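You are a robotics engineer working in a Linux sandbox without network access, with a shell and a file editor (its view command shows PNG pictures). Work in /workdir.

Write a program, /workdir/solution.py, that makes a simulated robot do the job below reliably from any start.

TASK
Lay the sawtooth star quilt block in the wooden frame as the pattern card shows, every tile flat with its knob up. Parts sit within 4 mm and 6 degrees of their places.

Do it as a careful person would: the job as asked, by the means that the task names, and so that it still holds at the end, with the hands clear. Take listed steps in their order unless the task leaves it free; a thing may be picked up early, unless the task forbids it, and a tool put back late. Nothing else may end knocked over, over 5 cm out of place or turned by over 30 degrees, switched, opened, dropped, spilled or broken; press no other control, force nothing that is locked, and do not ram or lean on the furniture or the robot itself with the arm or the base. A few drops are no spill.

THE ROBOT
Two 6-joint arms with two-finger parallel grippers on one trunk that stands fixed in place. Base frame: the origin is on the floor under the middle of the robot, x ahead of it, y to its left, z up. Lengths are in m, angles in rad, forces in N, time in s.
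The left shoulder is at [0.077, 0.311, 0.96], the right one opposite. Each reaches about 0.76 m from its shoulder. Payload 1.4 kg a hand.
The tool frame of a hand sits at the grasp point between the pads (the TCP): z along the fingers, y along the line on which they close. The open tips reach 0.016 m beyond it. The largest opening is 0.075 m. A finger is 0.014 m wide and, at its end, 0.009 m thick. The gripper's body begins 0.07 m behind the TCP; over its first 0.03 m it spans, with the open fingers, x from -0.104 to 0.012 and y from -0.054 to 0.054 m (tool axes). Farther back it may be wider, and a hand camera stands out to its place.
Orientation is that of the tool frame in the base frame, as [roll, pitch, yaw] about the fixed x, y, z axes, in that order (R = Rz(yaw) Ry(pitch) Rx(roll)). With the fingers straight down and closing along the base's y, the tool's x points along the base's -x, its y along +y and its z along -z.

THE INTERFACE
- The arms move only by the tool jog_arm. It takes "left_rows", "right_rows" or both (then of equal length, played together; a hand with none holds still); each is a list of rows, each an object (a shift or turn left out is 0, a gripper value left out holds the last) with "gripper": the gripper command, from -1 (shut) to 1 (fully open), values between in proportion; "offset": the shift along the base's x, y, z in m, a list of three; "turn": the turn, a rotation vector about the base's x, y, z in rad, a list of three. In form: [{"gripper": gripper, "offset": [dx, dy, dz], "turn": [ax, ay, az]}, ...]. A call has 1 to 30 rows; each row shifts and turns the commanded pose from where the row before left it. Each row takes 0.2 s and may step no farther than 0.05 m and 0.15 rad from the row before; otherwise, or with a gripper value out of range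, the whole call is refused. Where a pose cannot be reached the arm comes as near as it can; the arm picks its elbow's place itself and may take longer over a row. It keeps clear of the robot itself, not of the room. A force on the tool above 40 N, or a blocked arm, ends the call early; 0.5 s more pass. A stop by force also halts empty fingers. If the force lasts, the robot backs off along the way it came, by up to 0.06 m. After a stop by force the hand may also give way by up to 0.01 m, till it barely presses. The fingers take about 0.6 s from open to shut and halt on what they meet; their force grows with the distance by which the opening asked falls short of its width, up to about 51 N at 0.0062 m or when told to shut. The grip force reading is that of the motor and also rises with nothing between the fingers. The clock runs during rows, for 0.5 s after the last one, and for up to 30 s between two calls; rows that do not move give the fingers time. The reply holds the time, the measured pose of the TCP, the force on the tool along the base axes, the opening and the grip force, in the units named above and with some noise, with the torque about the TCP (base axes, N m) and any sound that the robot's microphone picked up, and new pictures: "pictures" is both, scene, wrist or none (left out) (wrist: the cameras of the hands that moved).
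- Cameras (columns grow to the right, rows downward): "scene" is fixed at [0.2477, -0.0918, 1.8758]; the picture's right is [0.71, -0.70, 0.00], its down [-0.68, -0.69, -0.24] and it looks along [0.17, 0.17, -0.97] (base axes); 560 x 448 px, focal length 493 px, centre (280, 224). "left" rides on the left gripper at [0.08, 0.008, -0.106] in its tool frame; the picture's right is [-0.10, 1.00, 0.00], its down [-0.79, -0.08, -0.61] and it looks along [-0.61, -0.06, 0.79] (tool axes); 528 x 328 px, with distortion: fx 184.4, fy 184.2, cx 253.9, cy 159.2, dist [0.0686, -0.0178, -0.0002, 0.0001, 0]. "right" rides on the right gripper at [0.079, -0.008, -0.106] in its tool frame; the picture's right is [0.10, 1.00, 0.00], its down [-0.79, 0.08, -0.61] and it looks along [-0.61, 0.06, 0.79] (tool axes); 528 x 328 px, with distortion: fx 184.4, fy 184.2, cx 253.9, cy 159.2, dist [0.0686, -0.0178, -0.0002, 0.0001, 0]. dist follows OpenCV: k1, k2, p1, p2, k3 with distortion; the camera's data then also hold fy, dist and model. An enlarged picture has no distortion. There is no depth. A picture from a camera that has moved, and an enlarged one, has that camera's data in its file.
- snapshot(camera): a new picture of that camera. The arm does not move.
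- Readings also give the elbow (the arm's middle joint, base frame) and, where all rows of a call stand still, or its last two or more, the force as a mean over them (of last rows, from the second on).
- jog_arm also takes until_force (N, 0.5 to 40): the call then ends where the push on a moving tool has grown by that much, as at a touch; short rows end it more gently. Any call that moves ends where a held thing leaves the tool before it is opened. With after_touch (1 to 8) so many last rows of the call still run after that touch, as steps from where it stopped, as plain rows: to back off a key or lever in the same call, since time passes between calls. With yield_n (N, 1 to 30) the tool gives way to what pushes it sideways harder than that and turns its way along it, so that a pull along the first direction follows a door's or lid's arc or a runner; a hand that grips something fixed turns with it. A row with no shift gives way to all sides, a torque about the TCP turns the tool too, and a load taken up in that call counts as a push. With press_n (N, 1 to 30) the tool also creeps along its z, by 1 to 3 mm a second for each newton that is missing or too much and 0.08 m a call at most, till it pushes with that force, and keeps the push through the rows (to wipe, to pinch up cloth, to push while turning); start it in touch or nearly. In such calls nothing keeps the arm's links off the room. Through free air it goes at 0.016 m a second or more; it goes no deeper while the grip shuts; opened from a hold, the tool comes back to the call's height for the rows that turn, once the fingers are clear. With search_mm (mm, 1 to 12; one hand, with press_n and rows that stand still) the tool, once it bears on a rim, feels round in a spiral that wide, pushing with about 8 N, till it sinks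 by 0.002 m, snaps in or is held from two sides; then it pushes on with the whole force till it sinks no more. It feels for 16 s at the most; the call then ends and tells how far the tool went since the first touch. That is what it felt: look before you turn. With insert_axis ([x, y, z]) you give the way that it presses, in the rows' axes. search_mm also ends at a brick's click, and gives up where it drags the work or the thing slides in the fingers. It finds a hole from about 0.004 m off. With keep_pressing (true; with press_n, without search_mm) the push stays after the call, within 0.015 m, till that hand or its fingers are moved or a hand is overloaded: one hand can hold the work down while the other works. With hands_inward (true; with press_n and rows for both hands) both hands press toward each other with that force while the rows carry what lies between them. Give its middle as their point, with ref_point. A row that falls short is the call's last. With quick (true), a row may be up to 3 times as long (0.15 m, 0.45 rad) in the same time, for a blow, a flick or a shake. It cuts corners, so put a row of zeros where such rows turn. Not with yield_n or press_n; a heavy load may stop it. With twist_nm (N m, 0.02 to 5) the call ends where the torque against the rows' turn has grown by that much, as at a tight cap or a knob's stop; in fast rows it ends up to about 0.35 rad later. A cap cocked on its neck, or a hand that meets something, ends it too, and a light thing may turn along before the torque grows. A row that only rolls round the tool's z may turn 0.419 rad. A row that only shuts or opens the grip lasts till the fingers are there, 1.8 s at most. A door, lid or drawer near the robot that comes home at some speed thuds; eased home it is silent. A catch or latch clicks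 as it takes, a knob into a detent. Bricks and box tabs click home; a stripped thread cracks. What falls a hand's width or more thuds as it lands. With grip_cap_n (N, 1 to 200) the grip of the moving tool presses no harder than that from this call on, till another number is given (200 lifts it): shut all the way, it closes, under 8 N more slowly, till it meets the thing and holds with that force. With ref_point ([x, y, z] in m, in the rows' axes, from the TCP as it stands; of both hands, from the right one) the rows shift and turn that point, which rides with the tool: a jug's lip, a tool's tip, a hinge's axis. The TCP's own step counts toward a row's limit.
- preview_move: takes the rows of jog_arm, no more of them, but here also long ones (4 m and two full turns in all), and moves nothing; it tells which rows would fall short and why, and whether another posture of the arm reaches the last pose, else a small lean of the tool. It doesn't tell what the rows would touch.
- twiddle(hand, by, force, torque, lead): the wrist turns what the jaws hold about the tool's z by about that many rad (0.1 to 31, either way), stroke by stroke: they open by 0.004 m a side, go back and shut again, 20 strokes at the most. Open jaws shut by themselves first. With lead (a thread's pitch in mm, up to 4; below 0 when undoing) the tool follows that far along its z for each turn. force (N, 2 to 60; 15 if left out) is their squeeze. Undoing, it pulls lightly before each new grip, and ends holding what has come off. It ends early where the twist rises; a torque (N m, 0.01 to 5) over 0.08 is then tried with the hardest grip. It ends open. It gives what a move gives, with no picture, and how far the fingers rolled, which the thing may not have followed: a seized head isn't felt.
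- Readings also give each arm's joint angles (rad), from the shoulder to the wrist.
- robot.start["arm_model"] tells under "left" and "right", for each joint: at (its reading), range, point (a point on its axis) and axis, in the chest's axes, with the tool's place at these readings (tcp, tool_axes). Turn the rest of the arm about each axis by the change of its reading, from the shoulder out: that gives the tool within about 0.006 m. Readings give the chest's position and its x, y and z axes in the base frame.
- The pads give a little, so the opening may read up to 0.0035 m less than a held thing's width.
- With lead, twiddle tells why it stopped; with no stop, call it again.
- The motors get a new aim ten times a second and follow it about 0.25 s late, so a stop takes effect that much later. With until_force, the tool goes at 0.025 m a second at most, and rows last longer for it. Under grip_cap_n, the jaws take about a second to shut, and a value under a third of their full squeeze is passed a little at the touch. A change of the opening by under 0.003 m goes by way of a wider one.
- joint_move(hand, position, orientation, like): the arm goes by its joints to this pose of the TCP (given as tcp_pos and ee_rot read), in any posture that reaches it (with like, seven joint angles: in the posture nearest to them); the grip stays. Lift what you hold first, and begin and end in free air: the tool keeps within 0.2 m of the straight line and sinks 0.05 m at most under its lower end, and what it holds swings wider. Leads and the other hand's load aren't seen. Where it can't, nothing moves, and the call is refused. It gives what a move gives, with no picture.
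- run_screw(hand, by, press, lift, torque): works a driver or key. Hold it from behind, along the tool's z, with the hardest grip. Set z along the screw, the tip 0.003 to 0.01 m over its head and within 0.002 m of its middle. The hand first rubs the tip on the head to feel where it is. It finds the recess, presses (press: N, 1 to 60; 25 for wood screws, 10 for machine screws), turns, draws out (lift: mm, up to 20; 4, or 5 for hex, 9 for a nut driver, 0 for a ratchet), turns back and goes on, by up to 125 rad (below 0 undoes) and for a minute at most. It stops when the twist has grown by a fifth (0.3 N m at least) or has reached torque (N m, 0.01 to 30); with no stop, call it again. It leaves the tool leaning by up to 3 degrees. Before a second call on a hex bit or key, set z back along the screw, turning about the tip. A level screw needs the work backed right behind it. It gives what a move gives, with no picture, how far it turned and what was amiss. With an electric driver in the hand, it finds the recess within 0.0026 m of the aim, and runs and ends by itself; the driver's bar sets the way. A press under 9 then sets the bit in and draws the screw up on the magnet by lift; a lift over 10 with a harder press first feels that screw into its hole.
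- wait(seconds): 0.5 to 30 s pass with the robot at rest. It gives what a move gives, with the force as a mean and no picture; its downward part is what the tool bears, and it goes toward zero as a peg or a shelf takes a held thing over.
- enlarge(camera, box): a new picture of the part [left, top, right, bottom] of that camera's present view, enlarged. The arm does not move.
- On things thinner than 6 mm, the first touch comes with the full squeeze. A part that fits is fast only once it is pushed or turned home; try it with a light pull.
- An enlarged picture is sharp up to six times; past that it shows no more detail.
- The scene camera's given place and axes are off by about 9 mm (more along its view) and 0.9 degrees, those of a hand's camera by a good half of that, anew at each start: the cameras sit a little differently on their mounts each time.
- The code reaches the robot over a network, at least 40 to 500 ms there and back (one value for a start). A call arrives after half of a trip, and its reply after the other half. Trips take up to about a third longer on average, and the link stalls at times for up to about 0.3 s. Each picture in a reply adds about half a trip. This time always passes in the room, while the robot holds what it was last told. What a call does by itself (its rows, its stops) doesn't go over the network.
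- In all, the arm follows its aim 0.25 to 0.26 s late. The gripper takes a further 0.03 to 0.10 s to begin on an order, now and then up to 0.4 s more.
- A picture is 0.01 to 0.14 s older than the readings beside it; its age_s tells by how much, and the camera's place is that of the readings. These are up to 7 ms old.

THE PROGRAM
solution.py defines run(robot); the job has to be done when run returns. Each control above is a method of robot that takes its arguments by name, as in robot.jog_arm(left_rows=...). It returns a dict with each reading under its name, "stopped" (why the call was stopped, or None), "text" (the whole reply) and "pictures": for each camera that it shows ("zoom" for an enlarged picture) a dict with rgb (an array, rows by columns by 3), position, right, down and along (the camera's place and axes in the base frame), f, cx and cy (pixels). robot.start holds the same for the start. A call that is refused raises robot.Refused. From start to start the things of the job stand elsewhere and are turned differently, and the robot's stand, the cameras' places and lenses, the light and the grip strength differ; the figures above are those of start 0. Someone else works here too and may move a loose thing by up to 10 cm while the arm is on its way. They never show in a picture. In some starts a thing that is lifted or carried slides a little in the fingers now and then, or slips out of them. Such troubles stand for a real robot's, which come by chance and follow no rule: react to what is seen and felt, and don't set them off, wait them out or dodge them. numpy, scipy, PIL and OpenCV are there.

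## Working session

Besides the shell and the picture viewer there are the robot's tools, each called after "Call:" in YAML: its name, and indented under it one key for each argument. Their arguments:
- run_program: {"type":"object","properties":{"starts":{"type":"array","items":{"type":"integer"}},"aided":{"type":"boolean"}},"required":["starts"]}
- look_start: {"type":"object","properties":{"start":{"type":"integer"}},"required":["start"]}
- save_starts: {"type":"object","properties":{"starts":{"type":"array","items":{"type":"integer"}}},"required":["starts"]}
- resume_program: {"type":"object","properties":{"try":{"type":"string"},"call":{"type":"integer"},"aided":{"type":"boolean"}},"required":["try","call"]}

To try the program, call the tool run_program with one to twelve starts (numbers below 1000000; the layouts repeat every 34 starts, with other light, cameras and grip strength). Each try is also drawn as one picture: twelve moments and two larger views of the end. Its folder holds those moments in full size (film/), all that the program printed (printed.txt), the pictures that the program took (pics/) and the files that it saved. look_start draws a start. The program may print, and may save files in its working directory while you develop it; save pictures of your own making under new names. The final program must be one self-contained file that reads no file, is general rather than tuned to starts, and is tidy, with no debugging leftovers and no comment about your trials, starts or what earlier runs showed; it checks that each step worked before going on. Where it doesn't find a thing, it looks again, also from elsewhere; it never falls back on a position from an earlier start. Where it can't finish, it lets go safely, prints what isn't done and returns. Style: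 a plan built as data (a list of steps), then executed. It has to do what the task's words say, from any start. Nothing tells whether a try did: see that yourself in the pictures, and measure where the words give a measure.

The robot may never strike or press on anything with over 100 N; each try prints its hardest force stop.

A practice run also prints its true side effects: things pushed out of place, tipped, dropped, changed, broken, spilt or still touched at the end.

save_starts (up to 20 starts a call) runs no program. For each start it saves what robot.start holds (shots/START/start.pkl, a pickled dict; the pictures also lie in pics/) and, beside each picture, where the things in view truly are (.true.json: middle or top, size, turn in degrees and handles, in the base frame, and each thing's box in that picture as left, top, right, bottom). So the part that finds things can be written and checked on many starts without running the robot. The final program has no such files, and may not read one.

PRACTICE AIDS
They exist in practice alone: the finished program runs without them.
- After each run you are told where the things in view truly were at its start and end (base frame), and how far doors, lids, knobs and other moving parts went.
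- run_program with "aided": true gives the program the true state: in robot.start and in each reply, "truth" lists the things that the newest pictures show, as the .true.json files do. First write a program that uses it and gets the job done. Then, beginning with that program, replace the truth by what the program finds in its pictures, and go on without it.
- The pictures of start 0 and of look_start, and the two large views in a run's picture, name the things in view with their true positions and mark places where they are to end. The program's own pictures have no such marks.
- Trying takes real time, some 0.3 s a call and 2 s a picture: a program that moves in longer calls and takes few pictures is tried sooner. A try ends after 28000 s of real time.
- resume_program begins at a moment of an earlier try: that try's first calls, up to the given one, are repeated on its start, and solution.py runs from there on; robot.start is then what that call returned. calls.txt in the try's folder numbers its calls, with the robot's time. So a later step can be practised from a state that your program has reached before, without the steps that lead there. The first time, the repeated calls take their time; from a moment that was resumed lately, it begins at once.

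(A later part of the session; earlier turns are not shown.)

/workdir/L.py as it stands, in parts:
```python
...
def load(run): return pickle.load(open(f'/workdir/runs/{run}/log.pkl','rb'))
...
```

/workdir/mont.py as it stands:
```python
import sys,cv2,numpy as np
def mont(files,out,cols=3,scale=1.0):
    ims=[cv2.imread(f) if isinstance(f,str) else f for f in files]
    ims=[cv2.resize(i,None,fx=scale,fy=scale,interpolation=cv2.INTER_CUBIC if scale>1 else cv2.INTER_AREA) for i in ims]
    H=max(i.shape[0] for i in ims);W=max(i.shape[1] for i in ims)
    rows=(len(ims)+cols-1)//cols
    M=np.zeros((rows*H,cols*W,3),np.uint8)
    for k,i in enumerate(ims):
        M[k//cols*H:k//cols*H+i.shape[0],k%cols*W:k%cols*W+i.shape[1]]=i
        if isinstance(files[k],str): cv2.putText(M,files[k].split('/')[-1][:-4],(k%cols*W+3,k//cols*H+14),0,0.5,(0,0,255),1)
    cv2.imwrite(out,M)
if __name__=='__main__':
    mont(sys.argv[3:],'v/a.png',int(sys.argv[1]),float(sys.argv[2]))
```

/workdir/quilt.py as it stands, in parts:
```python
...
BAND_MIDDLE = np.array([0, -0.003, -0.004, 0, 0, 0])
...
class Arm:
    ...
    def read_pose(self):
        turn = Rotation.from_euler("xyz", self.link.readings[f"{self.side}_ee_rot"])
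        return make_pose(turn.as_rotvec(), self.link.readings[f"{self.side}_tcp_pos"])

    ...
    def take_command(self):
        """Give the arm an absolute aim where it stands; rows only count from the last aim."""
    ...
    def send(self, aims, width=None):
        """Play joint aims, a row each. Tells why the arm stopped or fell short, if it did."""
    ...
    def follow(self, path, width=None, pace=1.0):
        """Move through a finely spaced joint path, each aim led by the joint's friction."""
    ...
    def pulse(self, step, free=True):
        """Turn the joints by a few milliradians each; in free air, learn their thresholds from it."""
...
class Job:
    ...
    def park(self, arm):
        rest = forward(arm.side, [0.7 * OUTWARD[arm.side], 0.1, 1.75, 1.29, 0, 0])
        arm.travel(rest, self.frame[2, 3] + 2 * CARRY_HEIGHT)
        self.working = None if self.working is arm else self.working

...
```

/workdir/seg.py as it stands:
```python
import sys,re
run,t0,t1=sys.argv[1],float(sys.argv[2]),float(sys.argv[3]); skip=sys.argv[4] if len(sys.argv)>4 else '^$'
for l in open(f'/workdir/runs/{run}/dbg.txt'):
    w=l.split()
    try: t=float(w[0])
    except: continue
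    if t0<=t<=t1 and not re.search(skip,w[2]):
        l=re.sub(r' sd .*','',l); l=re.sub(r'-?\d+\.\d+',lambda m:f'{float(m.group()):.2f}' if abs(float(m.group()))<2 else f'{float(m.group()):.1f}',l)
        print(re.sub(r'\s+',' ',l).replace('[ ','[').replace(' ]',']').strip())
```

View /workdir/v/a.png

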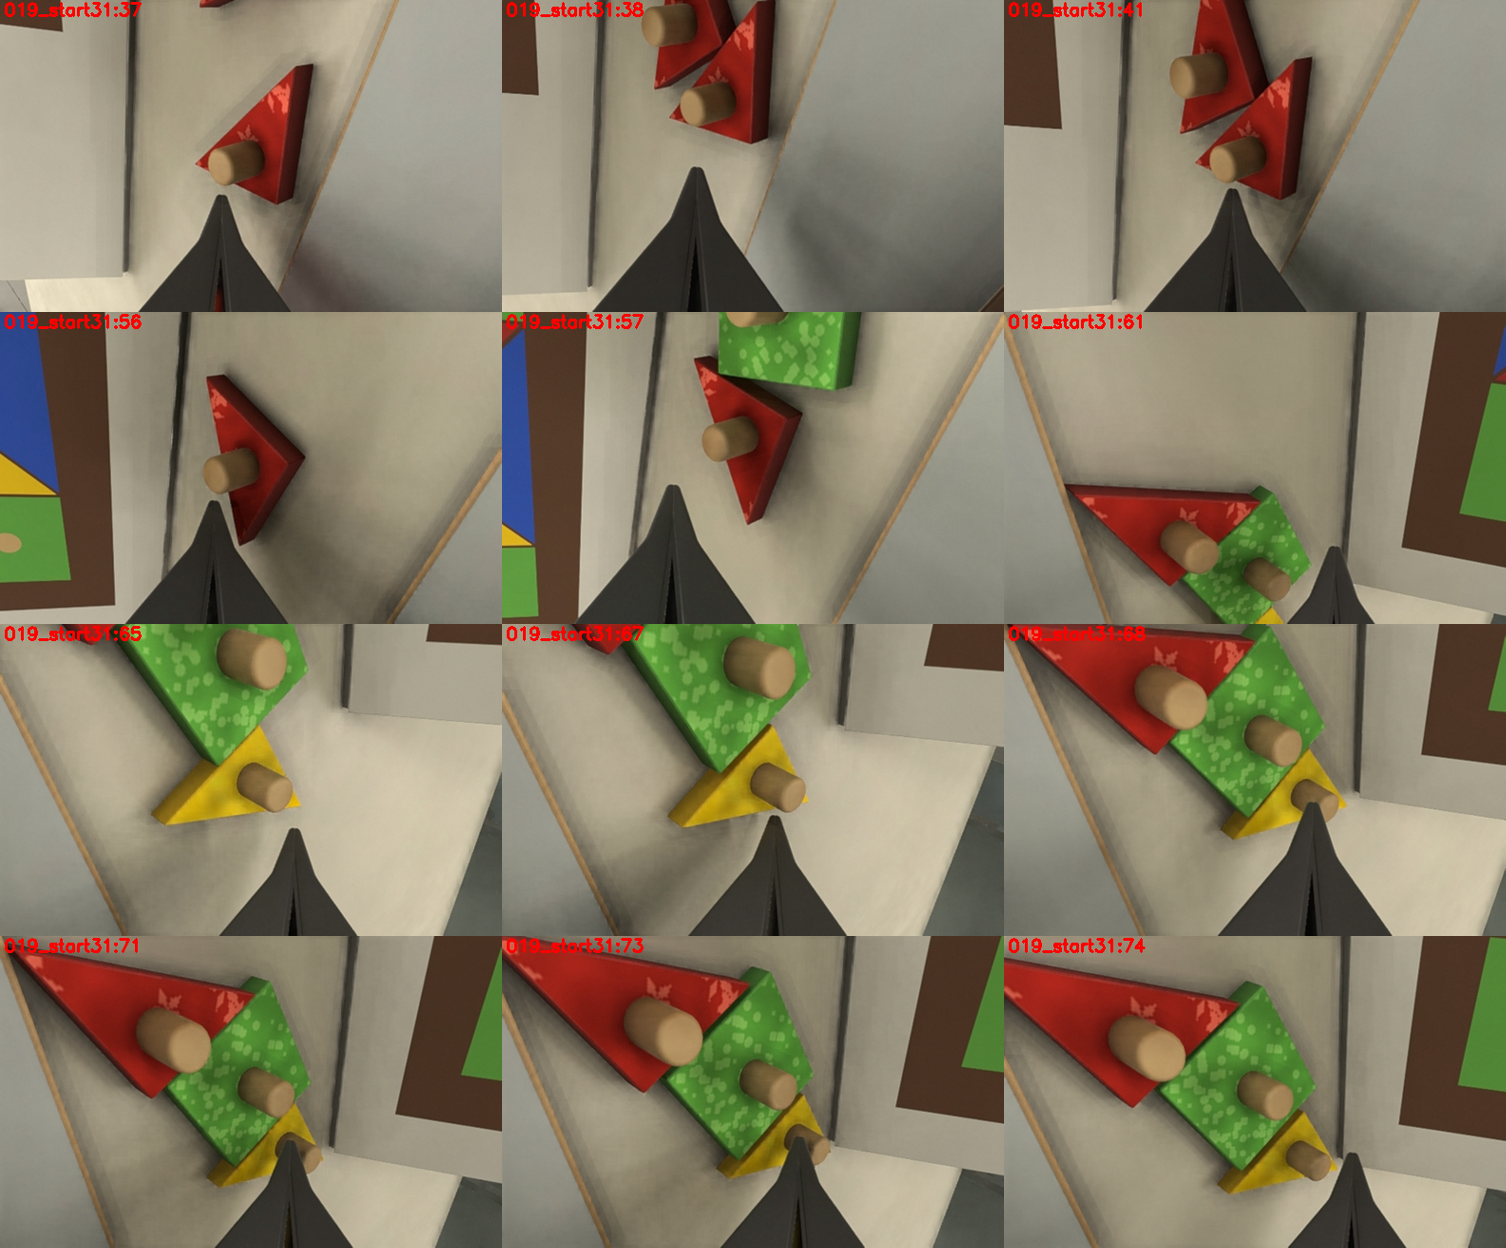

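```bash
cd /workdir; cat > t55.py <<'EOF'
from L import *
np.set_printoptions(precision=0,suppress=True,linewidth=200)
log=load('019_start31')
P=[p for p in log['pulses'] if p['start'][2]<0.8]
print(len(P))
for p in P[:42]:
    print('%.2f'%p['start'][2],(1000*p['step'][:4]).round(),(1000*p['swing'][:4]).round(),(1000*p['got'][:4]).round())
M=[m for m in log['moves'] if m['goal'][2]<0.8]
print(len(M))
for m in M[:30]:
    print('%.2f'%m['goal'][2],(1000*(m['goal']-m['start'])[:4]).round(),(1000*m['lead'][:4]).round(),(1000*(m['q']-m['goal'])[:4]).round(),m['stopped'])
EOF
OMP_NUM_THREADS=1 python3 t55.py | sed -E 's/ +/ /g; s/\.([] ])/\1/g'
```

```text
128
0.77 [ 0 0 26 10] [ 0 0 80 57] [ 2 -2 27 9]
0.79 [0 6 0 0] [ 0 48 0 0] [2 1 1 0]
0.66 [ 11 12 0 -10] [ 30 58 0 -56] [ 10 6 5 -15]
0.67 [ 4 0 9 -7] [ 21 0 45 -43] [ 3 3 -10 10]
0.66 [ 0 0 10 -10] [ 0 0 52 -54] [ 3 -0 17 -23]
0.67 [-10 0 0 -10] [-24 0 0 -51] [-8 1 -2 -7]
0.67 [14 0 0 -4] [ 35 0 0 -39] [ 11 -14 39 -37]
0.71 [ 3 0 0 -5] [ 22 0 0 -39] [ 5 -5 15 -17]
0.73 [ 0 0 0 -4] [ 0 0 0 -32] [ 1 2 -4 -0]
0.67 [ -5 9 0 -11] [-19 58 0 -54] [ -3 9 -4 -12]
0.67 [-3 0 0 7] [-18 0 0 52] [-2 -6 -4 -6]
0.67 [ 0 11 0 8] [ 0 60 0 58] [ 1 17 -14 5]
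0.74 [ 0 11 0 4] [ 0 57 0 52] [ 0 9 -5 9]
0.74 [ 0 0 8 -4] [ 0 0 44 -35] [ 1 -2 13 -20]
0.75 [ 0 0 0 11] [ 0 0 0 64] [ 0 4 -7 2]
0.55 [ 0 13 0 0] [ 0 60 0 0] [ -1 40 -32 5]
0.52 [ 0 -10 0 11] [ 0 -47 0 68] [ -0 -6 -52 28]
0.47 [ 0 18 0 18] [ 0 60 0 82] [ 0 34 -27 47]
0.44 [ 12 0 -10 -22] [ 33 0 -49 -76] [ 10 -14 45 -49]
0.49 [ 4 0 -19 -3] [ 24 0 -70 -24] [ 6 -0 -92 22]
0.40 [ 0 26 0 19] [ 0 64 0 80] [ 1 41 -15 28]
0.68 [10 12 0 -6] [ 31 47 0 -35] [13 4 -5 2]
0.67 [ 0 10 0 -3] [ 0 49 0 -33] [ -1 8 -10 -5]
0.66 [ 0 0 13 0] [ 0 0 48 0] [ -0 -1 -14 3]
0.65 [-7 13 0 8] [-24 53 0 50] [ -7 11 -18 21]
0.63 [ 0 10 0 0] [ 0 51 0 0] [-0 -1 5 -4]
0.63 [0 9 0 2] [ 0 53 0 31] [ -2 20 -35 4]
0.60 [13 0 12 10] [33 0 52 48] [ 10 -10 -30 12]
0.57 [ 0 19 21 14] [ 0 59 73 55] [-2 14 -4 0]
0.57 [ 0 0 26 7] [ 0 0 87 43] [ -0 -7 -15 7]
0.51 [-3 10 0 -5] [-19 53 0 -36] [ -2 2 -28 2]
0.48 [-2 22 0 7] [-19 68 0 44] [ -1 21 -14 -3]
0.47 [ 0 0 16 8] [ 0 0 72 50] [-1 -1 16 -6]
0.49 [ 5 12 0 0] [25 59 0 0] [ 3 -5 29 -26]
0.52 [ 0 0 0 15] [ 0 0 0 72] [ -1 -16 40 -31]
0.56 [ 0 0 0 15] [ 0 0 0 75] [ 1 -8 -6 -10]
0.55 [-10 16 0 21] [-29 67 0 95] [-11 -1 11 -14]
0.57 [ 0 0 23 18] [ 0 0 86 91] [ -1 -36 11 -22]
0.58 [ 0 26 25 25] [ 0 79 93 112] [ -1 -8 37 -22]
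0.41 [ 0 17 0 -12] [ 0 75 0 -56] [ -2 77 -160 71]
0.25 [ 0 18 0 0] [ 0 72 0 0] [-1 17 23 3]
0.27 [ 0 0 -18 -8] [ 0 0 -64 -49] [ -1 -78 107 -86]
67
0.79 [ 125 1129 -907 -821] [ -0 29 17 -21] [-7 5 -9 18] None
0.78 [-26 9 -15 14] [-10 29 -17 21] [-4 -6 -4 -1] None
0.48 [ -70 230 -611 333] [ -1 29 17 -21] [ 3 -3 34 -3] None
0.73 [ 134 -42 212 -188] [ -0 29 17 -21] [-1 -2 13 6] None
0.75 [ -2 46 10 -72] [-10 29 17 -21] [ 2 -5 5 12] None
0.80 [-20 -11 43 -46] [-10 -29 17 -21] [ 3 -0 2 -2] None
0.61 [-108 218 -623 397] [ -1 29 17 -21] [ 2 -7 -3 7] None
0.68 [ -5 37 66 -105] [-10 29 17 -21] [ 1 -0 -17 21] None
0.70 [ 0 -49 -22 71] [ 0 -29 -17 21] [-0 14 -8 11] None
0.71 [ -31 75 -123 -19] [ -1 29 17 -21] [ 4 1 17 -12] None
0.68 [ -8 64 -40 -30] [-10 29 -17 -21] [ 2 -1 -9 14] None
0.66 [-22 -6 9 8] [-10 -29 17 21] [ 2 -11 18 -7] None
0.77 [ 31 119 -282 151] [ -1 29 17 -21] [ -4 6 -1 -33] None
0.76 [ 0 57 -7 -22] [ -0 29 -17 -21] [ -0 1 -18 5] None
0.75 [-22 -5 8 5] [-10 -29 17 21] [ 2 -3 4 -6] None
0.61 [ 57 244 -480 267] [ -1 29 -17 -21] [ -2 -12 16 -33] None
0.76 [ 3 7 134 -163] [ 10 29 17 -21] [ 3 11 1 -24] None
0.72 [-226 176 -476 409] [ -2 29 17 -21] [ -0 -11 8 11] None
0.67 [-199 687 -638 -134] [ -2 29 17 -21] [ 1 -3 0 10] None
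0.55 [ -6 111 -113 -5] [-10 29 -17 21] [-1 -9 1 -5] None
0.31 [ 17 72 -70 97] [10 29 0 21] [ -6 -38 20 -59] None
0.70 [ -54 54 -122 53] [ -1 29 17 -21] [ -1 -10 14 -3] None
0.68 [ 41 20 -32 11] [ -1 29 17 -21] [ -6 12 -34 32] None
0.68 [ -3 44 31 -84] [-10 29 17 -21] [-1 -6 -2 2] None
0.58 [ -64 34 32 -169] [ -2 29 -17 -21] [ 5 20 -49 24] None
0.53 [ -5 60 -4 -52] [-10 29 -17 -21] [ 2 4 -22 17] None
0.61 [ 21 -62 126 -57] [ 10 -29 17 -21] [ -1 11 -27 10] None
0.70 [ 68 123 -417 393] [ -1 29 17 -21] [-5 -5 4 4] None
0.57 [ 142 144 -136 -117] [ -1 29 -17 -21] [-7 3 3 -0] None
0.50 [ 6 80 -71 -15] [ 10 29 -17 -21] [-2 1 -9 -8] None
```

```bash
cd /workdir; cat > exp.txt <<'EOF'


def run(robot):
    import pickle
    job = Job(robot); out = []
    for arm in job.arms: job.park(arm)
    arm = job.arms[1]
    def note(kind, step=None):
        r = arm.link.readings
        out.append(dict(kind=kind, step=step, motors=arm.motors.copy(), aim=np.array(arm.aim), read=np.array(r["right_joint angles"]), t=r["time_s"], f=np.r_[r["right_ft_force"], r["right_moment"]], pose=arm.read_pose()))
    rng = np.random.default_rng(1)
    steps = [np.r_[0, s, 0, 0] * 0.012 for s in ([1,0,0],[0,0,1],[0,1,0],[-1,0,0],[0,0,-1],[0,-1,0],[1,0,0],[-1,0,0])]
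    for q2 in (0.9, 0.7, 0.55, 0.45):
        goal = np.array([-0.45, 1.1 + (0.9 - q2) * 0.4, q2, 0.3, 0, 0])
        for mode in "BC":
            arm.follow(np.linspace(arm.joints, goal - [0, 0.1, -0.1, 0, 0, 0], 20)); arm.follow(np.linspace(arm.joints, goal, 9), pace=0.5); note("go" + mode)
            for step in steps:
                if mode == "C":
                    arm.take_command(); note("reset")
                arm.pulse(step, free=False); note("pulse", step)
            if mode == "B":
                for _ in range(3):
                    arm.send([arm.motors + BAND_MIDDLE] * 3); note("null")
    print(arm.link.readings["text"][:900])
    pickle.dump(out, open("exp.pkl", "wb"))
EOF
cat quilt.py exp.txt > solution.py
```

```text
(no output)
```

Call:
run_program:
  starts: [31]

```text
start 31: the program ran to its end; ended at 190 s after 128 calls; force stops 0; side effects: none; picture: runs/020_start31/film.png
truly, at the start (base frame, m): quilt block frame middle [0.52, -0.19, 0.755], turned -90.0 degrees; square tile middle [0.391, -0.039, 0.76], turned 75.0 degrees; square tile middle [0.757, -0.333, 0.752], turned -71.0 degrees; square tile middle [0.542, 0.198, 0.752], turned -174.0 degrees; square tile middle [0.636, -0.431, 0.76], turned 78.0 degrees; large triangle tile middle [0.412, 0.189, 0.752], turned 7.0 degrees; large triangle tile middle [0.405, -0.473, 0.76], turned 92.0 degrees; large triangle tile middle [0.651, -0.02, 0.76], turned 86.0 degrees; large triangle tile middle [0.537, -0.437, 0.76], turned 159.0 degrees; small triangle tile middle [0.359, 0.04, 0.755], turned -172.0 degrees; small triangle tile middle [0.75, -0.421, 0.752], turned -61.0 degrees; small triangle tile middle [0.458, -0.003, 0.76], turned -81.0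 degrees; small triangle tile middle [0.498, -0.526, 0.76], turned -71.0 degrees; small triangle tile middle [0.415, -0.348, 0.76], turned -80.0 degrees; small triangle tile middle [0.651, 0.103, 0.76], turned -73.0 degrees; small triangle tile middle [0.754, -0.186, 0.752], turned 120.0 degrees
truly, at the end (base frame, m): quilt block frame middle [0.52, -0.19, 0.755], turned -90.0 degrees; square tile middle [0.391, -0.039, 0.76], turned 75.0 degrees; square tile middle [0.757, -0.333, 0.752], turned -71.0 degrees; square tile middle [0.542, 0.198, 0.752], turned -174.0 degrees; square tile middle [0.636, -0.431, 0.76], turned 78.0 degrees; large triangle tile middle [0.412, 0.189, 0.752], turned 7.0 degrees; large triangle tile middle [0.405, -0.473, 0.76], turned 92.0 degrees; large triangle tile middle [0.651, -0.02, 0.76], turned 86.0 degrees; large triangle tile middle [0.537, -0.437, 0.76], turned 159.0 degrees; small triangle tile middle [0.359, 0.04, 0.755], turned -172.0 degrees; small triangle tile middle [0.75, -0.421, 0.752], turned -61.0 degrees; small triangle tile middle [0.458, -0.003, 0.76], turned -81.0 degrees; small triangle tile middle [0.498, -0.526, 0.76], turned -71.0 degrees; small triangle tile middle [0.415, -0.348, 0.76], turned -80.0 degrees; small triangle tile middle [0.651, 0.103, 0.76], turned -73.0 degrees; small triangle tile middle [0.754, -0.186, 0.752], turned 120.0 degrees
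time_s: 189.8
left_tcp_pos: [0.2538, 0.465, 0.975]
left_ee_rot: [-3.135, 0.024, -2.44]
left_ft_force: [0.0, 0.7, 0.6]
left_moment: [0.02, 0.0, -0.01]
left_gripper_width: 0.0751
left_finger_force: 0.0
left_joint angles: [-0.709, 0.077, 0.0, 1.761, 1.278, 1.564, -0.007]
left_elbow: [0.0932, 0.3286, 1.2209]
right_tcp_pos: [0.7051, -0.6126, 0.9034]
right_ee_rot: [-3.128, 1.091, 2.709]
right_ft_force: [-0.2, -0.1, 0.4]
right_moment: [0.04, -0.01, -0.01]
right_gripper_width: 0.0751
right_finger_force: 0.0
right_joint angles: [-0.452, 1.274, 0.0, 0.473, 0.304, 1.569, -0.009]
right_elbow: [0.3095, -0.4165, 1.0369]
right joints allow a turn about the tool's z of: [2.094, -1.92]
chest position: [-0.0, 0.0001, 0.96]
chest axes: [[1.0, 0.0, 0.0], [0.0, 1.0, 0.0], [0.0, 0.0, 1.0]]
```

```bash
cd /workdir; cat > t56.py <<'EOF'
from L import *
import sys
out=pickle.load(open(f'runs/{sys.argv[1]}/exp.pkl','rb')); prev=None; line=''
f=lambda v:' '.join('%d'%round(1000*x) for x in v)
for o in out:
    if o['kind'].startswith('go'): print(line); line=''; print(o['kind'],'%.2f'%o['motors'][2],'read-model',f(o['read'][[1,3,4]]-o['motors'][1:4]),'t',o['t'])
    else:
        line+=('' if o['kind']!='pulse' else 'S E P'.split()[abs(o['step']).argmax()-1]+'+-'[int(o['step'].sum()<0)])+{'pulse':'','reset':'r','null':'n'}[o['kind']]+'('+f((o['motors']-prev['motors'])[1:4])+') '
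    prev=o
print(line)
EOF
OMP_NUM_THREADS=1 python3 t56.py 020_start31
```

```text
goB 0.90 read-model 0 0 2 t 14.2
S+(7 -4 4) P+(1 -2 10) E+(0 23 2) S-(-1 0 -1) P-(0 0 -14) E-(0 -18 -1) S+(15 -3 -2) S-(-2 -9 4) n(-2 1 -3) n(0 -2 1) n(-1 2 -1) 
goC 0.88 read-model -2 4 -2 t 34.3
r(-2 1 -1) S+(6 1 -1) r(1 -1 1) P+(0 0 11) r(-2 4 -3) E+(2 11 4) r(1 -2 1) S-(0 1 0) r(0 1 -1) P-(-1 1 -4) r(1 -2 2) E-(-1 2 -3) r(-1 2 -1) S+(10 -2 2) r(2 -4 4) S-(-14 10 -3) 
goB 0.71 read-model -2 4 -3 t 59.0
S+(0 7 0) P+(-2 1 13) E+(1 30 2) S-(-16 -1 -6) P-(2 -12 -5) E-(0 -17 1) S+(-2 6 -2) S-(-9 14 2) n(-1 12 -4) n(2 3 3) n(0 7 -3) 
goC 0.72 read-model -2 2 1 t 78.9
r(-1 -3 3) S+(17 4 -4) r(2 -2 3) P+(0 1 6) r(2 -4 2) E+(-5 17 -4) r(2 -7 0) S-(-11 2 2) r(-1 1 0) P-(3 -8 -1) r(0 -1 1) E-(-2 -37 -3) r(-6 2 -3) S+(0 7 -4) r(4 -20 6) S-(-4 -22 -4) 
goB 0.53 read-model -1 5 -2 t 102.7
S+(1 96 -17) P+(-18 36 -13) E+(0 30 -1) S-(-7 0 0) P-(3 -4 -12) E-(-2 6 -1) S+(5 2 5) S-(-12 16 -9) n(0 -1 1) n(1 -3 2) n(3 -7 3) 
goC 0.55 read-model -1 4 -1 t 123.1
r(5 -11 8) S+(-3 -44 7) r(-3 4 -3) P+(-4 8 -4) r(0 -1 1) E+(-12 -38 -4) r(14 6 17) S-(-11 5 -10) r(10 -16 18) P-(9 18 -16) r(-3 12 -7) E-(7 31 -6) r(-12 5 -8) S+(19 -53 10) r(-6 11 -7) S-(3 -17 5) 
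goB 0.37 read-model 4 -8 4 t 147.7
S+(58 -85 48) P+(42 -46 53) E+(-2 31 -7) S-(-52 128 -62) P-(15 39 -12) E-(-2 -28 8) S+(30 -14 -12) S-(-15 -34 -5) n(17 34 -2) n(-8 -4 -10) n(-13 -13 -7) 
goC 0.42 read-model -4 11 -7 t 168.6
r(-1 -29 3) S+(24 -19 18) r(-17 12 -14) P+(17 -37 26) r(-1 2 -1) E+(22 -71 33) r(29 -43 33) S-(-50 51 -36) r(-1 21 -3) P-(-10 20 -13) r(-3 5 -2) E-(-6 82 -20) r(-1 -1 -9) S+(4 32 -5) r(2 -5 2) S-(-22 34 -8) 
```

```bash
cd /workdir; cat > t57.py <<'EOF'
import re,sys,glob
for run in sys.argv[1:]:
    print('==',run); cur=None
    for l in open(f'runs/{run}/dbg.txt'):
        w=l.replace('[',' ').replace(']',' ').split()
        if len(w)<3: continue
        if w[2]=='choose': col=w[-4]; arm=w[-5][0]
        if w[2]=='destination' and w[3]=='True': cur=dict(t=float(w[0]),q=w[-6:],n=0,s=0,col=col,arm=arm,p=w[4:6])
        elif cur and w[2]=='insert': cur['n']+=1
        elif cur and w[2]=='sunk': cur['s']+=1
        elif cur and w[2] in('laid','TROUBLE','choose'):
            print(' %4.0f %s%s q2 %.2f q3 %.1f q4 %.1f q5 %.1f n%d s%d %.0fs'%(cur['t'],cur['col'][0],cur['arm'],*map(float,cur['q'][2:]),cur['n'],cur['s'],float(w[0])-cur['t']),'' if w[2]=='laid' else ' '.join(w[2:])[:60].replace('TROUBLE the ','!')); cur=None
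EOF
python3 t57.py 019_start31 019_start23 019_start5 | cut -c1-100
```

```text
== 019_start31
  652 gr q2 1.05 q3 0.6 q4 -0.0 q5 0.1 n3 s1 21s 
  715 gr q2 1.40 q3 0.8 q4 0.0 q5 -0.1 n4 s1 26s 
  842 gr q2 1.63 q3 0.7 q4 0.0 q5 -0.1 n3 s1 20s 
  915 gr q2 1.01 q3 0.8 q4 -0.0 q5 0.1 n0 s0 3s !green tile has slid in the fingers
  940 gr q2 1.00 q3 0.8 q4 0.1 q5 -0.2 n18 s4 100s !green tile cannot be lined up
 1080 gr q2 1.04 q3 0.7 q4 0.1 q5 -0.2 n9 s0 53s !green tile cannot be lined up
 1179 gr q2 1.02 q3 0.8 q4 -0.1 q5 0.3 n9 s0 55s !green tile cannot be lined up
 1270 gr q2 0.90 q3 0.8 q4 -0.1 q5 0.3 n9 s0 45s !green tile cannot be lined up
 1344 gr q2 1.07 q3 0.7 q4 -0.1 q5 0.3 n4 s2 39s TROUBLE a green tile does not lie right
 1414 gr q2 1.04 q3 0.7 q4 -0.0 q5 0.1 n3 s1 19s 
 1482 rr q2 0.88 q3 0.8 q4 0.1 q5 -0.2 n9 s0 64s !red tile cannot be lined up
 1566 rr q2 0.96 q3 0.8 q4 0.1 q5 -0.2 n4 s2 27s 
 1663 rr q2 1.11 q3 1.0 q4 0.0 q5 0.8 n5 s1 34s 
 1748 rr q2 1.41 q3 0.8 q4 0.0 q5 -0.3 n3 s1 20s 
 1816 rr q2 0.99 q3 1.0 q4 0.1 q5 -1.2 n4 s2 32s 
 1902 yr q2 1.05 q3 0.7 q4 -0.1 q5 0.4 n3 s2 22s 
 1976 yr q2 1.14 q3 0.7 q4 0.1 q5 -0.5 n3 s1 20s 
 2040 yr q2 1.35 q3 0.9 q4 -0.0 q5 0.5 n0 s0 2s !yellow tile has slid in the fingers
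 2072 yr q2 1.47 q3 0.7 q4 -0.0 q5 0.3 n4 s1 34s 
 2152 br q2 0.93 q3 0.8 q4 -0.1 q5 0.1 n3 s2 23s 
 2218 br q2 1.01 q3 1.0 q4 0.1 q5 -1.2 n4 s0 29s !blue tile has slid in the fingers
 2274 br q2 1.02 q3 1.0 q4 0.1 q5 -1.2 n9 s0 73s !blue tile cannot be lined up
 2385 br q2 1.06 q3 1.0 q4 0.2 q5 -1.2 n4 s1 32s 
 2466 br q2 1.51 q3 0.8 q4 0.0 q5 -0.5 n5 s1 32s 
 2543 br q2 1.27 q3 0.8 q4 -0.0 q5 0.3 n9 s0 68s !blue tile cannot be lined up
== 019_start23
  257 gr q2 0.95 q3 0.5 q4 -0.0 q5 0.0 n3 s1 21s 
  312 gr q2 1.26 q3 0.7 q4 0.1 q5 -0.4 n4 s1 26s 
  382 gr q2 1.69 q3 0.5 q4 0.0 q5 -0.1 n3 s1 20s 
  438 gr q2 0.95 q3 0.7 q4 -0.0 q5 0.0 n3 s1 22s 
  498 rr q2 0.91 q3 0.7 q4 -0.0 q5 -0.0 n6 s2 49s 
  587 rr q2 1.04 q3 0.8 q4 -0.1 q5 0.4 n0 s0 3s !red tile has slid in the fingers
  616 rr q2 1.06 q3 0.8 q4 -0.1 q5 0.2 n0 s0 2s !red tile has slid in the fingers
  641 rr q2 1.05 q3 0.8 q4 -0.0 q5 0.1 n4 s1 27s 
  725 rr q2 1.58 q3 0.6 q4 0.1 q5 -0.3 n3 s1 22s 
  810 rr q2 1.02 q3 1.0 q4 -0.0 q5 -1.7 n3 s1 28s 
  881 yr q2 0.88 q3 0.8 q4 0.0 q5 -0.1 n14 s2 101s !yellow tile cannot be lined up
 1044 rr q2 0.92 q3 0.7 q4 -0.0 q5 0.0 n9 s0 66s !red tile cannot be lined up
 1146 rr q2 0.93 q3 0.6 q4 0.0 q5 -0.0 n0 s0 2s !red tile has slid in the fingers
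 1172 rr q2 0.95 q3 0.6 q4 0.0 q5 -0.0 n4 s2 26s 
 1241 yr q2 0.90 q3 0.8 q4 0.0 q5 -0.1 n3 s1 21s 
 1307 yr q2 1.05 q3 0.6 q4 0.1 q5 -0.2 n4 s1 31s 
 1601 yr q2 1.03 q3 1.0 q4 -0.0 q5 0.8 n5 s0 27s !yellow tile has slid in the fingers
 1658 yr q2 1.38 q3 0.7 q4 0.1 q5 -0.4 n4 s1 33s 
 1770 yr q2 1.48 q3 0.6 q4 0.0 q5 -0.1 n5 s1 32s 
 1845 br q2 0.95 q3 0.6 q4 0.0 q5 -0.1 n6 s3 41s 
 1940 br q2 0.98 q3 0.7 q4 -0.0 q5 0.1 n0 s0 2s !blue tile has slid in the fingers
 1965 br q2 0.99 q3 0.7 q4 -0.0 q5 0.1 n3 s2 22s 
 2038 br q2 1.55 q3 0.6 q4 -0.0 q5 0.1 n4 s1 25s 
 2126 br q2 1.28 q3 0.8 q4 0.1 q5 -1.0 n3 s1 24s 
== 019_start5
  129 gr q2 1.15 q3 0.9 q4 0.0 q5 0.1 n3 s1 18s 
  179 gr q2 1.68 q3 0.7 q4 0.0 q5 -0.1 n4 s1 21s 
  239 gr q2 2.14 q3 0.5 q4 0.0 q5 0.2 n3 s2 21s 
  313 gr q2 1.48 q3 0.8 q4 0.0 q5 0.1 n4 s1 24s 
  380 rr q2 1.21 q3 0.9 q4 0.0 q5 0.3 n3 s1 19s 
  435 rr q2 1.58 q3 0.8 q4 0.0 q5 0.2 n3 s1 18s 
  485 rr q2 2.01 q3 0.6 q4 0.0 q5 0.3 n3 s1 16s 
  546 rr q2 1.68 q3 0.7 q4 0.0 q5 -0.6 n4 s1 24s 
  613 yr q2 1.46 q3 0.8 q4 0.0 q5 -0.3 n3 s1 19s 
  670 yl q2 1.17 q3 0.8 q4 -0.1 q5 0.5 n3 s1 19s 
  723 yl q2 1.48 q3 0.7 q4 0.0 q5 -0.2 n4 s1 21s 
  798 yr q2 2.00 q3 0.6 q4 0.0 q5 0.5 n3 s1 20s 
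  851 br q2 1.25 q3 0.9 q4 0.0 q5 -0.2 n14 s4 69s !blue tile cannot be lined up
  971 br q2 1.23 q3 0.9 q4 0.0 q5 -0.0 n0 s0 2s !blue tile has slid in the fingers
  991 br q2 1.26 q3 0.9 q4 0.0 q5 -0.0 n4 s1 20s 
 1042 br q2 1.36 q3 0.8 q4 0.0 q5 -0.0 n2 s0 10s !blue tile has slid in the fingers
 1072 br q2 1.35 q3 0.9 q4 0.0 q5 -0.0 n9 s0 52s !blue tile cannot be lined up
 1142 br q2 1.35 q3 0.9 q4 0.0 q5 0.0 n3 s1 19s 
 1205 bl q2 1.34 q3 0.8 q4 -0.1 q5 0.8 n3 s1 19s 
 1269 br q2 1.98 q3 0.6 q4 0.0 q5 1.1 n3 s1 21s 
```

```bash
cd /workdir; (python3 seg.py 019_start5 851 921 'frame|held|spot'; echo; python3 seg.py 019_start5 1072 1125 'frame|held|spot'; echo;  python3 seg.py 019_start31 1080 1135 'frame|held|spot'; echo; python3 seg.py 019_start23 881 1110 'frame|held|spot|tile|pick|plate|unsq') | cut -c1-150 | sed -E 's/insert h//'
```

```text
851.3 v226 destination True [440.9 -93.0 753.4] [0.53 0.94 1.25 0.91 0.02 -0.24]
851.3 v226 entry [0.15 -0.04] 1.15
853.7 v227  22.5 22.5 off [28.5 -46.1 36.4 8.7 6.7 0.] room -10.4
855.7 v228  6.3 6.0 off [2.8 -3.4 -3.8 2.1 0.05 0.] room -0.91
862.1 v229  3.1 2.7 off [1.43 9.5 0.22 0.43 -0.26 0.] room 0.82
864.0 v230 sunk [-0.76 -0.99 -1.15]
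865.9 v231 sunk [-0.92 -1.15 -1.32]
867.8 v232  0.30 0.04 off [1.11 9.8 0.75 1.68 1.02 0.] room -0.43
875.7 v233  2.9 1.98 off [-13.7 29.0 -2.4 0.15 0.01 0.] room 1.11
877.6 v234 sunk [-0.02 1.01 -0.58]
879.4 v235 sunk [-0.17 0.91 -0.77]
881.3 v236  0.01 -0.66 off [-12.3 26.0 -1.38 0.85 0.21 0.] room 0.41
889.1 v237  4.2 3.0 off [-19.9 40.1 -4.5 0.36 0.38 0.] room 0.92
895.5 v238  4.2 2.9 off [-20. 39.3 -0.27 0.42 0.51 0.] room 0.85
901.8 v239  4.1 2.8 off [-23.3 39.8 -0.83 0.27 0.16 0.] room 1.00
901.8 v240  4.1 2.8 off [-23.3 39.8 -0.65 0.29 0.17 0.] room 0.98
901.8 v241  4.0 2.8 off [-23.4 39.7 -0.85 0.31 0.19 0.] room 0.96
901.8 v242  4.0 2.8 off [-23.4 39.8 -0.64 0.33 0.22 0.] room 0.94
909.4 v243  3.6 2.4 off [-26.8 39.5 -1.99 0.34 -0.12 0.] room 0.93
915.7 v244  3.1 1.88 off [-26.7 38.8 -5.4 1.19 0.86 0.] room 0.08
920.6 v244 TROUBLE the blue tile cannot be lined up

1073.8 v287  23.7 23.5 off [40.4 -37.7 18.2 10.2 5.7 0.] room -9.6
1075.7 v288  8.8 8.5 off [5.9 -3.9 2.5 3.5 3.6 0.] room -4.1
1082.0 v289  2.8 2.1 off [-22.6 15.9 -4.5 0.39 -0.49 0.] room 0.21
1088.3 v290  4.2 3.4 off [-20.4 21.5 1.86 0.75 1.16 0.] room -0.42
1094.7 v291  3.1 2.2 off [-25.4 26.3 7.3 -0. 0.50 0.] room 0.81
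1101.0 v292  2.4 1.44 off [-34.1 31.8 4.3 0.43 0.61 0.] room 0.30
1105.8 v293  3.3 2.3 off [-34.9 32.9 5.2 0.17 0.57 0.] room 0.55
1112.2 v294  3.2 2.1 off [-37.9 32.1 6.0 0.17 0.27 0.] room 0.80
1117.0 v295  3.1 1.98 off [-39.2 34.1 3.5 -0.44 0.03 0.] room 0.76
1123.3 v295 TROUBLE the blue tile cannot be lined up

1081.9 v245  22.9 22.5 off [14.6 -50.9 24.1 7.0 6.5 0.] room -5.9
1084.0 v246  9.1 8.7 off [1.30 -1.58 -4.9 0.11 -2.6 0.] room 0.18
1090.9 v247  6.5 6.0 off [12. -20.2 -0.89 -1.42 -0.97 0.] room 0.40
1098.3 v248  30.2 29.2 off [17.6 -23.6 5.7 -14.0 -0.50 0.] room -12.3
1100.6 v249  1.13 1.06 off [2.6 -3.2 -6.8 -0.26 -0.87 0.] room 0.52
1109.2 v250  10.3 10.0 off [6.3 -32.3 -5.8 -1.35 -0.27 0.] room 0.37
1116.2 v251  12.9 11.9 off [10.9 -60.8 -0.37 -4.5 0.04 0.] room -2.6
1118.4 v252  2.9 2.8 off [1.60 -4.7 2.2 -1.53 -0.76 0.] room 0.26
1125.3 v253  12.9 12.5 off [6.6 -37.0 -2.6 -1.71 0.29 0.] room 0.08
1132.5 v253 TROUBLE the green tile cannot be lined up

883.7 v202  26.8 26.5 off [28.8 -46.7 16.8 9.7 3.4 0.] room -8.5
886.0 v203  10.8 10.5 off [12.7 -9.8 -3.5 2.5 -0.24 0.] room -1.25
893.4 v204  1.26 0.86 off [15.0 -5.1 -2.4 1.06 -0.17 0.] room 0.22
902.5 v205  9.0 8.6 off [16.2 -4.9 -3.2 -1. -0.83 0.] room 0.24
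909.7 v206  6.8 6.3 off [20.7 -9.3 -3.1 -0.29 -0.27 0.] room 1.15
912.1 v207 sunk [-0.43 -0.58 -1.24]
914.5 v208 sunk [-0.45 -0.67 -1.28]
916.9 v209  5.9 5.4 off [19.0 -5.2 -3.6 -2.4 -0.80 0.] room -0.76
924.3 v210  7.4 6.9 off [21.0 -14.3 -0.62 -0.75 -0.72 0.] room 0.44
931.6 v211  -2.9 -3.5 off [25.2 -16.6 9.5 0.56 0.61 0.] room 0.58
939.1 v212  7.8 7.2 off [21.3 -9.1 -0.18 -1.14 -0.50 0.] room 0.30
946.7 v213  7.8 7.2 off [25.2 -20.2 -0.99 2.9 0.69 0.] room -1.53
953.9 v214  7.0 6.4 off [26.4 -18.9 -0.14 2.9 0.88 0.] room -1.60
961.2 v215  10.3 9.7 off [23.1 -5.7 -6.1 -1.36 -0.60 0.] room 0.20
968.6 v216  2.2 1.63 off [28.0 -21.7 -3.0 2.4 0.27 0.] room -1.16
975.9 v217  11.8 11.2 off [25.2 -4.6 -2.8 -3.6 -1.01 0.] room -1.99
981.7 v217 TROUBLE the yellow tile cannot be lined up
988.4 v217 set down [7.1 14.1 -3.8 -2.7 0.16 0.83]
994.8 v219 judge green 0.69 103 [-10.4 -46.0 -11.2 1.25 0.27 0.56]
994.8 v219 laid 0.73 [-1.30 0.55 0.47]
994.8 v219 judge red 0.77 91 [9.3 -7.1 93.3 1.46 -5.0 0.85]
994.8 v219 laid 0.79 [89.7 2.1 -4.3]
997.5 v220 judge red 0.79 92 [6.8 -2.1 91.2 0.88 -5.0 1.32]
997.5 v220 laid 0.79 [89.3 2.0 -4.4]
1001.3 v221 judge red 0.81 95 [-1.20 -9.4 95.7 0.99 -4.1 0.88]
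1001.3 v221 laid 0.82 [93.5 2.2 -4.5]
1006.4 v222 judge red 0.80 93 [2.7 -9.6 84.1 1.38 -5.8 1.17]
1006.4 v222 laid 0.78 [86.7 2.2 -4.2]
1006.4 v222 TROUBLE a red tile does not lie right
1006.4 v222 choose red [58.3 32.2] 3.8 right red [580.7 -53.8 754.6]
1009.9 v223 grasp right 3.8 24.0 [0.43 1.09 0.95 0.63 0.06 -0.14]
1022.1 v225 destination False [521.7 -85.4 763.6] [0.45 0.82 1.44 0.44 0.01 -0.04]
1026.3 v226 set down [-1.31 3.5 -5.3 -0.96 -0.05 3.1]
1032.5 v228 judge red 0.69 94 [26.2 -17.6 4.4 -2.4 0.58 1.90]
1032.5 v228 laid 0.70 [-5. -0.81 0.81]
1032.5 v228 judge green 0.69 66 [-1.32 -12.3 -0.47 -0.18 -0.48 1.04]
1032.5 v228 laid 0.66 [2.4 0.79 0.68]
1032.5 v228 choose red [58.3 32.2] 0.65 right red [522.5 -86.7 765.3]
1035.5 v229 grasp right 0.67 24.0 [0.44 0.79 1.48 0.40 0.05 -0.12]
1044.5 v232 destination True [580.5 -54.0 754.8] [0.45 1.11 0.92 0.66 -0.01 0.01]
1044.5 v232 entry [0.37 -0.84] 1.47
1046.6 v233  21.6 21.4 off [13.6 -44.2 -6.1 9.4 1.31 0.] room -8.0
1049.0 v234  8.1 8.0 off [4.0 -11.0 13.7 1.18 -0.55 0.] room -0.12
1056.3 v235  3.5 3.0 off [16.4 -17.9 4.5 -1.93 -0.42 0.] room -0.46
1063.7 v236  6.9 6.4 off [16.8 -20.9 1.57 -1.59 -0.79 0.] room -0.07
1071.0 v237  5.5 4.7 off [22.4 -28.2 -9.2 -1.32 -0.61 0.] room 0.34
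1078.5 v238  5.1 3.8 off [26.9 -41.4 -6.1 3.0 0.87 0.] room -1.60
1085.9 v239  8.0 7.4 off [23.6 -26.6 -3.6 -1.39 -0.69 0.] room 0.20
1093.2 v240  8.9 8.0 off [27.8 -35.3 -0.57 -0.67 -0.61 0.] room 0.89
1100.4 v241  2.6 1.28 off [32.5 -34.9 2.3 -1.39 -0.39 0.] room 0.14
```

```bash
cd /workdir; cat > t58.py <<'EOF'
from L import *
P=[]
for s in (3,5,0,7,23,31):
    log=load(f'019_start{s}'); P+=[dict(p,run=s) for p in log['pulses'] if p['free']]
pickle.dump(P,open('P19.pkl','wb'))
q=np.array([p['start'] for p in P]); st=np.array([p['step'] for p in P])*1e3; sw=np.array([p['swing'] for p in P])*1e3; g=np.array([p['got'] for p in P])*1e3
for lo,hi in ((0.3,.6),(.6,.8),(.8,.95),(.95,1.1),(1.1,1.3),(1.3,1.6),(1.6,3)):
    m=(q[:,2]>lo)&(q[:,2]<=hi); print('q2',lo,hi,m.sum())
    for j in (1,2,3):
        un=m&(st[:,j]==0); up=m&(st[:,j]>0); dn=m&(st[:,j]<0)
        print('  j%d'%j,' '.join('%s n%d %.1f±%.1f'%(n,k.sum(),(g-st)[k,j].mean(),(g-st)[k,j].std()) for n,k in (('0',un),('+',up),('-',dn)) if k.sum()))
    un=m&(st[:,2]==0)
    print('  elbow idle by (S,P) sign:',' '.join('(%d,%d) n%d %.0f±%.0f'%(a,b,k.sum(),g[k,2].mean(),g[k,2].std()) for a in (-1,0,1) for b in (-1,0,1) for k in [un&(np.sign(st[:,1])==a)&(np.sign(st[:,3])==b)] if k.sum()>3))
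EOF
OMP_NUM_THREADS=1 python3 t58.py
```

```text
q2 0.3 0.6 52
  j1 0 n23 -3.2±22.6 + n24 3.9±27.5 - n5 -1.3±6.9
  j2 0 n29 -17.4±53.3 + n17 -51.9±62.3 - n6 17.4±45.7
  j3 0 n7 20.7±48.7 + n39 -6.0±24.1 - n6 3.8±42.4
  elbow idle by (S,P) sign: (-1,1) n5 -0±29 (0,1) n7 -20±43 (1,1) n12 -22±48
q2 0.6 0.8 179
  j1 0 n79 -1.1±4.7 + n78 2.1±9.4 - n22 -1.3±6.8
  j2 0 n153 -9.9±20.0 + n18 -1.2±23.4 - n8 6.6±13.9
  j3 0 n25 -2.8±10.2 + n99 2.5±14.4 - n55 -2.5±9.8
  elbow idle by (S,P) sign: (-1,-1) n9 5±7 (-1,0) n5 2±13 (-1,1) n8 -8±16 (0,-1) n15 2±12 (0,0) n4 -2±5 (0,1) n35 -7±17 (1,-1) n21 -8±14 (1,0) n7 -7±16 (1,1) n49 -22±24
q2 0.8 0.95 231
  j1 0 n87 -0.2±1.5 + n123 0.2±6.8 - n21 -0.0±6.3
  j2 0 n211 -8.3±15.6 + n16 -10.9±18.3 - n4 9.8±5.2
  j3 0 n38 0.6±4.5 + n110 5.4±9.1 - n83 -1.0±5.3
  elbow idle by (S,P) sign: (-1,-1) n6 -6±12 (-1,0) n4 -6±8 (-1,1) n11 -3±11 (0,-1) n31 1±5 (0,0) n8 -1±4 (0,1) n30 -3±8 (1,-1) n37 0±11 (1,0) n18 -6±13 (1,1) n66 -23±17
q2 0.95 1.1 350
  j1 0 n150 -0.2±1.5 + n127 -0.5±5.4 - n73 2.5±3.7
  j2 0 n300 -1.2±8.1 + n33 -1.8±7.1 - n17 4.4±7.8
  j3 0 n69 -0.1±2.5 + n115 0.7±5.6 - n166 -0.7±5.6
  elbow idle by (S,P) sign: (-1,-1) n30 2±8 (-1,0) n15 -0±5 (-1,1) n28 -2±8 (0,-1) n36 -0±4 (0,0) n18 1±5 (0,1) n46 -3±5 (1,-1) n77 0±9 (1,0) n22 -2±6 (1,1) n28 -8±12
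q2 1.1 1.3 335
  j1 0 n159 -0.4±1.5 + n116 -0.3±5.2 - n60 -0.3±5.8
  j2 0 n247 1.6±5.8 + n51 -8.7±13.4 - n37 5.3±10.6
  j3 0 n76 -0.1±2.5 + n78 -1.4±6.3 - n181 0.1±6.2
  elbow idle by (S,P) sign: (-1,-1) n32 8±9 (-1,0) n18 2±4 (-1,1) n10 1±2 (0,-1) n45 2±4 (0,0) n13 0±2 (0,1) n22 -1±3 (1,-1) n66 1±5 (1,0) n21 -1±4 (1,1) n20 -2±5
q2 1.3 1.6 360
  j1 0 n182 -0.1±1.0 + n115 -0.2±5.2 - n63 -1.3±4.5
  j2 0 n326 0.5±4.0 + n21 -14.8±18.2 - n13 7.7±11.2
  j3 0 n77 0.3±2.4 + n116 -0.8±5.2 - n167 -0.0±4.8
  elbow idle by (S,P) sign: (-1,-1) n36 4±5 (-1,0) n14 2±3 (-1,1) n13 2±5 (0,-1) n67 1±3 (0,0) n38 1±2 (0,1) n54 -0±2 (1,-1) n54 -1±3 (1,0) n18 -3±8 (1,1) n32 -1±4
q2 1.6 3 156
  j1 0 n71 -0.3±1.0 + n53 2.6±3.7 - n32 -2.1±6.0
  j2 0 n151 0.0±1.8 + n1 5.0±0.0 - n4 -4.4±6.4
  j3 0 n18 -0.2±1.3 + n37 -0.5±3.5 - n101 2.5±6.4
  elbow idle by (S,P) sign: (-1,-1) n19 1±1 (-1,0) n4 -1±1 (-1,1) n9 -0±1 (0,-1) n38 -0±1 (0,0) n9 0±1 (0,1) n19 -0±1 (1,-1) n43 0±3 (1,0) n4 -1±2 (1,1) n6 1±3
```

```bash
cd /workdir; cat > exp.txt <<'EOF'


def run(robot):
    import pickle
    job = Job(robot); out = []
    for arm in job.arms: job.park(arm)
    arm = job.arms[1]
    def note(kind):
        r = arm.link.readings
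        out.append(dict(kind=kind, motors=arm.motors.copy(), aim=np.array(arm.aim), read=np.array(r["right_joint angles"]), t=r["time_s"], f=np.r_[r["right_ft_force"], r["right_moment"]], pose=arm.read_pose()))
    for q2 in (0.55, 0.8):
        goal = np.array([-0.45, 1.1 + (0.9 - q2) * 0.4, q2, 0.3, 0, 0])
        for amp in ((22, 0, 16), (22, 0, -16), (22, 0, 0), (0, 0, 16), (0, 12, 0), (0, 0, 0)):
            arm.follow(np.linspace(arm.joints, goal - [0, 0.1, -0.1, 0, 0, 0], 20)); arm.follow(np.linspace(arm.joints, goal, 9), pace=0.5); note("go %.2f %s" % (q2, amp))
            amp = np.r_[0, amp, 0, 0] / 1000
            def to(sign, rows):
                arm.send(np.linspace(arm.aim, arm.motors + BAND_MIDDLE + sign * amp, rows + 1)[1:]); note("%s%d" % ("-0+"[sign + 1], rows))
            to(-1, 8)
            for rows in (1, 1, 5, 5):
                to(1, rows); to(-1, rows)
    pickle.dump(out, open("exp.pkl", "wb"))
EOF
cat quilt.py exp.txt > solution.py; cat > t59.py <<'EOF'
from L import *
import sys
out=pickle.load(open(f'runs/{sys.argv[1]}/exp.pkl','rb')); prev=None; line=''
f=lambda v:' '.join('%d'%round(1000*x) for x in v)
for o in out:
    if o['kind'].startswith('go'): print(line); line=o['kind']+': '
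    else: line+=o['kind']+'('+f((o['read']-prev['read'])[[1,3,4]])+') '
    prev=o
print(line)
d=np.array([o['read'][[0,1,3,4,6]]-o['motors'][[0,1,2,3,5]] for o in out]); print(1000*d.mean(0),1000*d.std(0))
EOF
```

```text
(no output)
```

Call:
run_program:
  starts: [31]

```text
start 31: the program ran to its end; ended at 212 s after 136 calls; force stops 0; side effects: none; picture: runs/021_start31/film.png
truly, at the start (base frame, m): quilt block frame middle [0.52, -0.19, 0.755], turned -90.0 degrees; square tile middle [0.391, -0.039, 0.76], turned 75.0 degrees; square tile middle [0.757, -0.333, 0.752], turned -71.0 degrees; square tile middle [0.542, 0.198, 0.752], turned -174.0 degrees; square tile middle [0.636, -0.431, 0.76], turned 78.0 degrees; large triangle tile middle [0.412, 0.189, 0.752], turned 7.0 degrees; large triangle tile middle [0.405, -0.473, 0.76], turned 92.0 degrees; large triangle tile middle [0.651, -0.02, 0.76], turned 86.0 degrees; large triangle tile middle [0.537, -0.437, 0.76], turned 159.0 degrees; small triangle tile middle [0.359, 0.04, 0.755], turned -172.0 degrees; small triangle tile middle [0.75, -0.421, 0.752], turned -61.0 degrees; small triangle tile middle [0.458, -0.003, 0.76], turned -81.0 degrees; small triangle tile middle [0.498, -0.526, 0.76], turned -71.0 degrees; small triangle tile middle [0.415, -0.348, 0.76], turned -80.0 degrees; small triangle tile middle [0.651, 0.103, 0.76], turned -73.0 degrees; small triangle tile middle [0.754, -0.186, 0.752], turned 120.0 degrees
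truly, at the end (base frame, m): quilt block frame middle [0.52, -0.19, 0.755], turned -90.0 degrees; square tile middle [0.391, -0.039, 0.76], turned 75.0 degrees; square tile middle [0.757, -0.333, 0.752], turned -71.0 degrees; square tile middle [0.542, 0.198, 0.752], turned -174.0 degrees; square tile middle [0.636, -0.431, 0.76], turned 78.0 degrees; large triangle tile middle [0.412, 0.189, 0.752], turned 7.0 degrees; large triangle tile middle [0.405, -0.473, 0.76], turned 92.0 degrees; large triangle tile middle [0.651, -0.02, 0.76], turned 86.0 degrees; large triangle tile middle [0.537, -0.437, 0.76], turned 159.0 degrees; small triangle tile middle [0.359, 0.04, 0.755], turned -172.0 degrees; small triangle tile middle [0.75, -0.421, 0.752], turned -61.0 degrees; small triangle tile middle [0.458, -0.003, 0.76], turned -81.0 degrees; small triangle tile middle [0.498, -0.526, 0.76], turned -71.0 degrees; small triangle tile middle [0.415, -0.348, 0.76], turned -80.0 degrees; small triangle tile middle [0.651, 0.103, 0.76], turned -73.0 degrees; small triangle tile middle [0.754, -0.186, 0.752], turned 120.0 degrees
```

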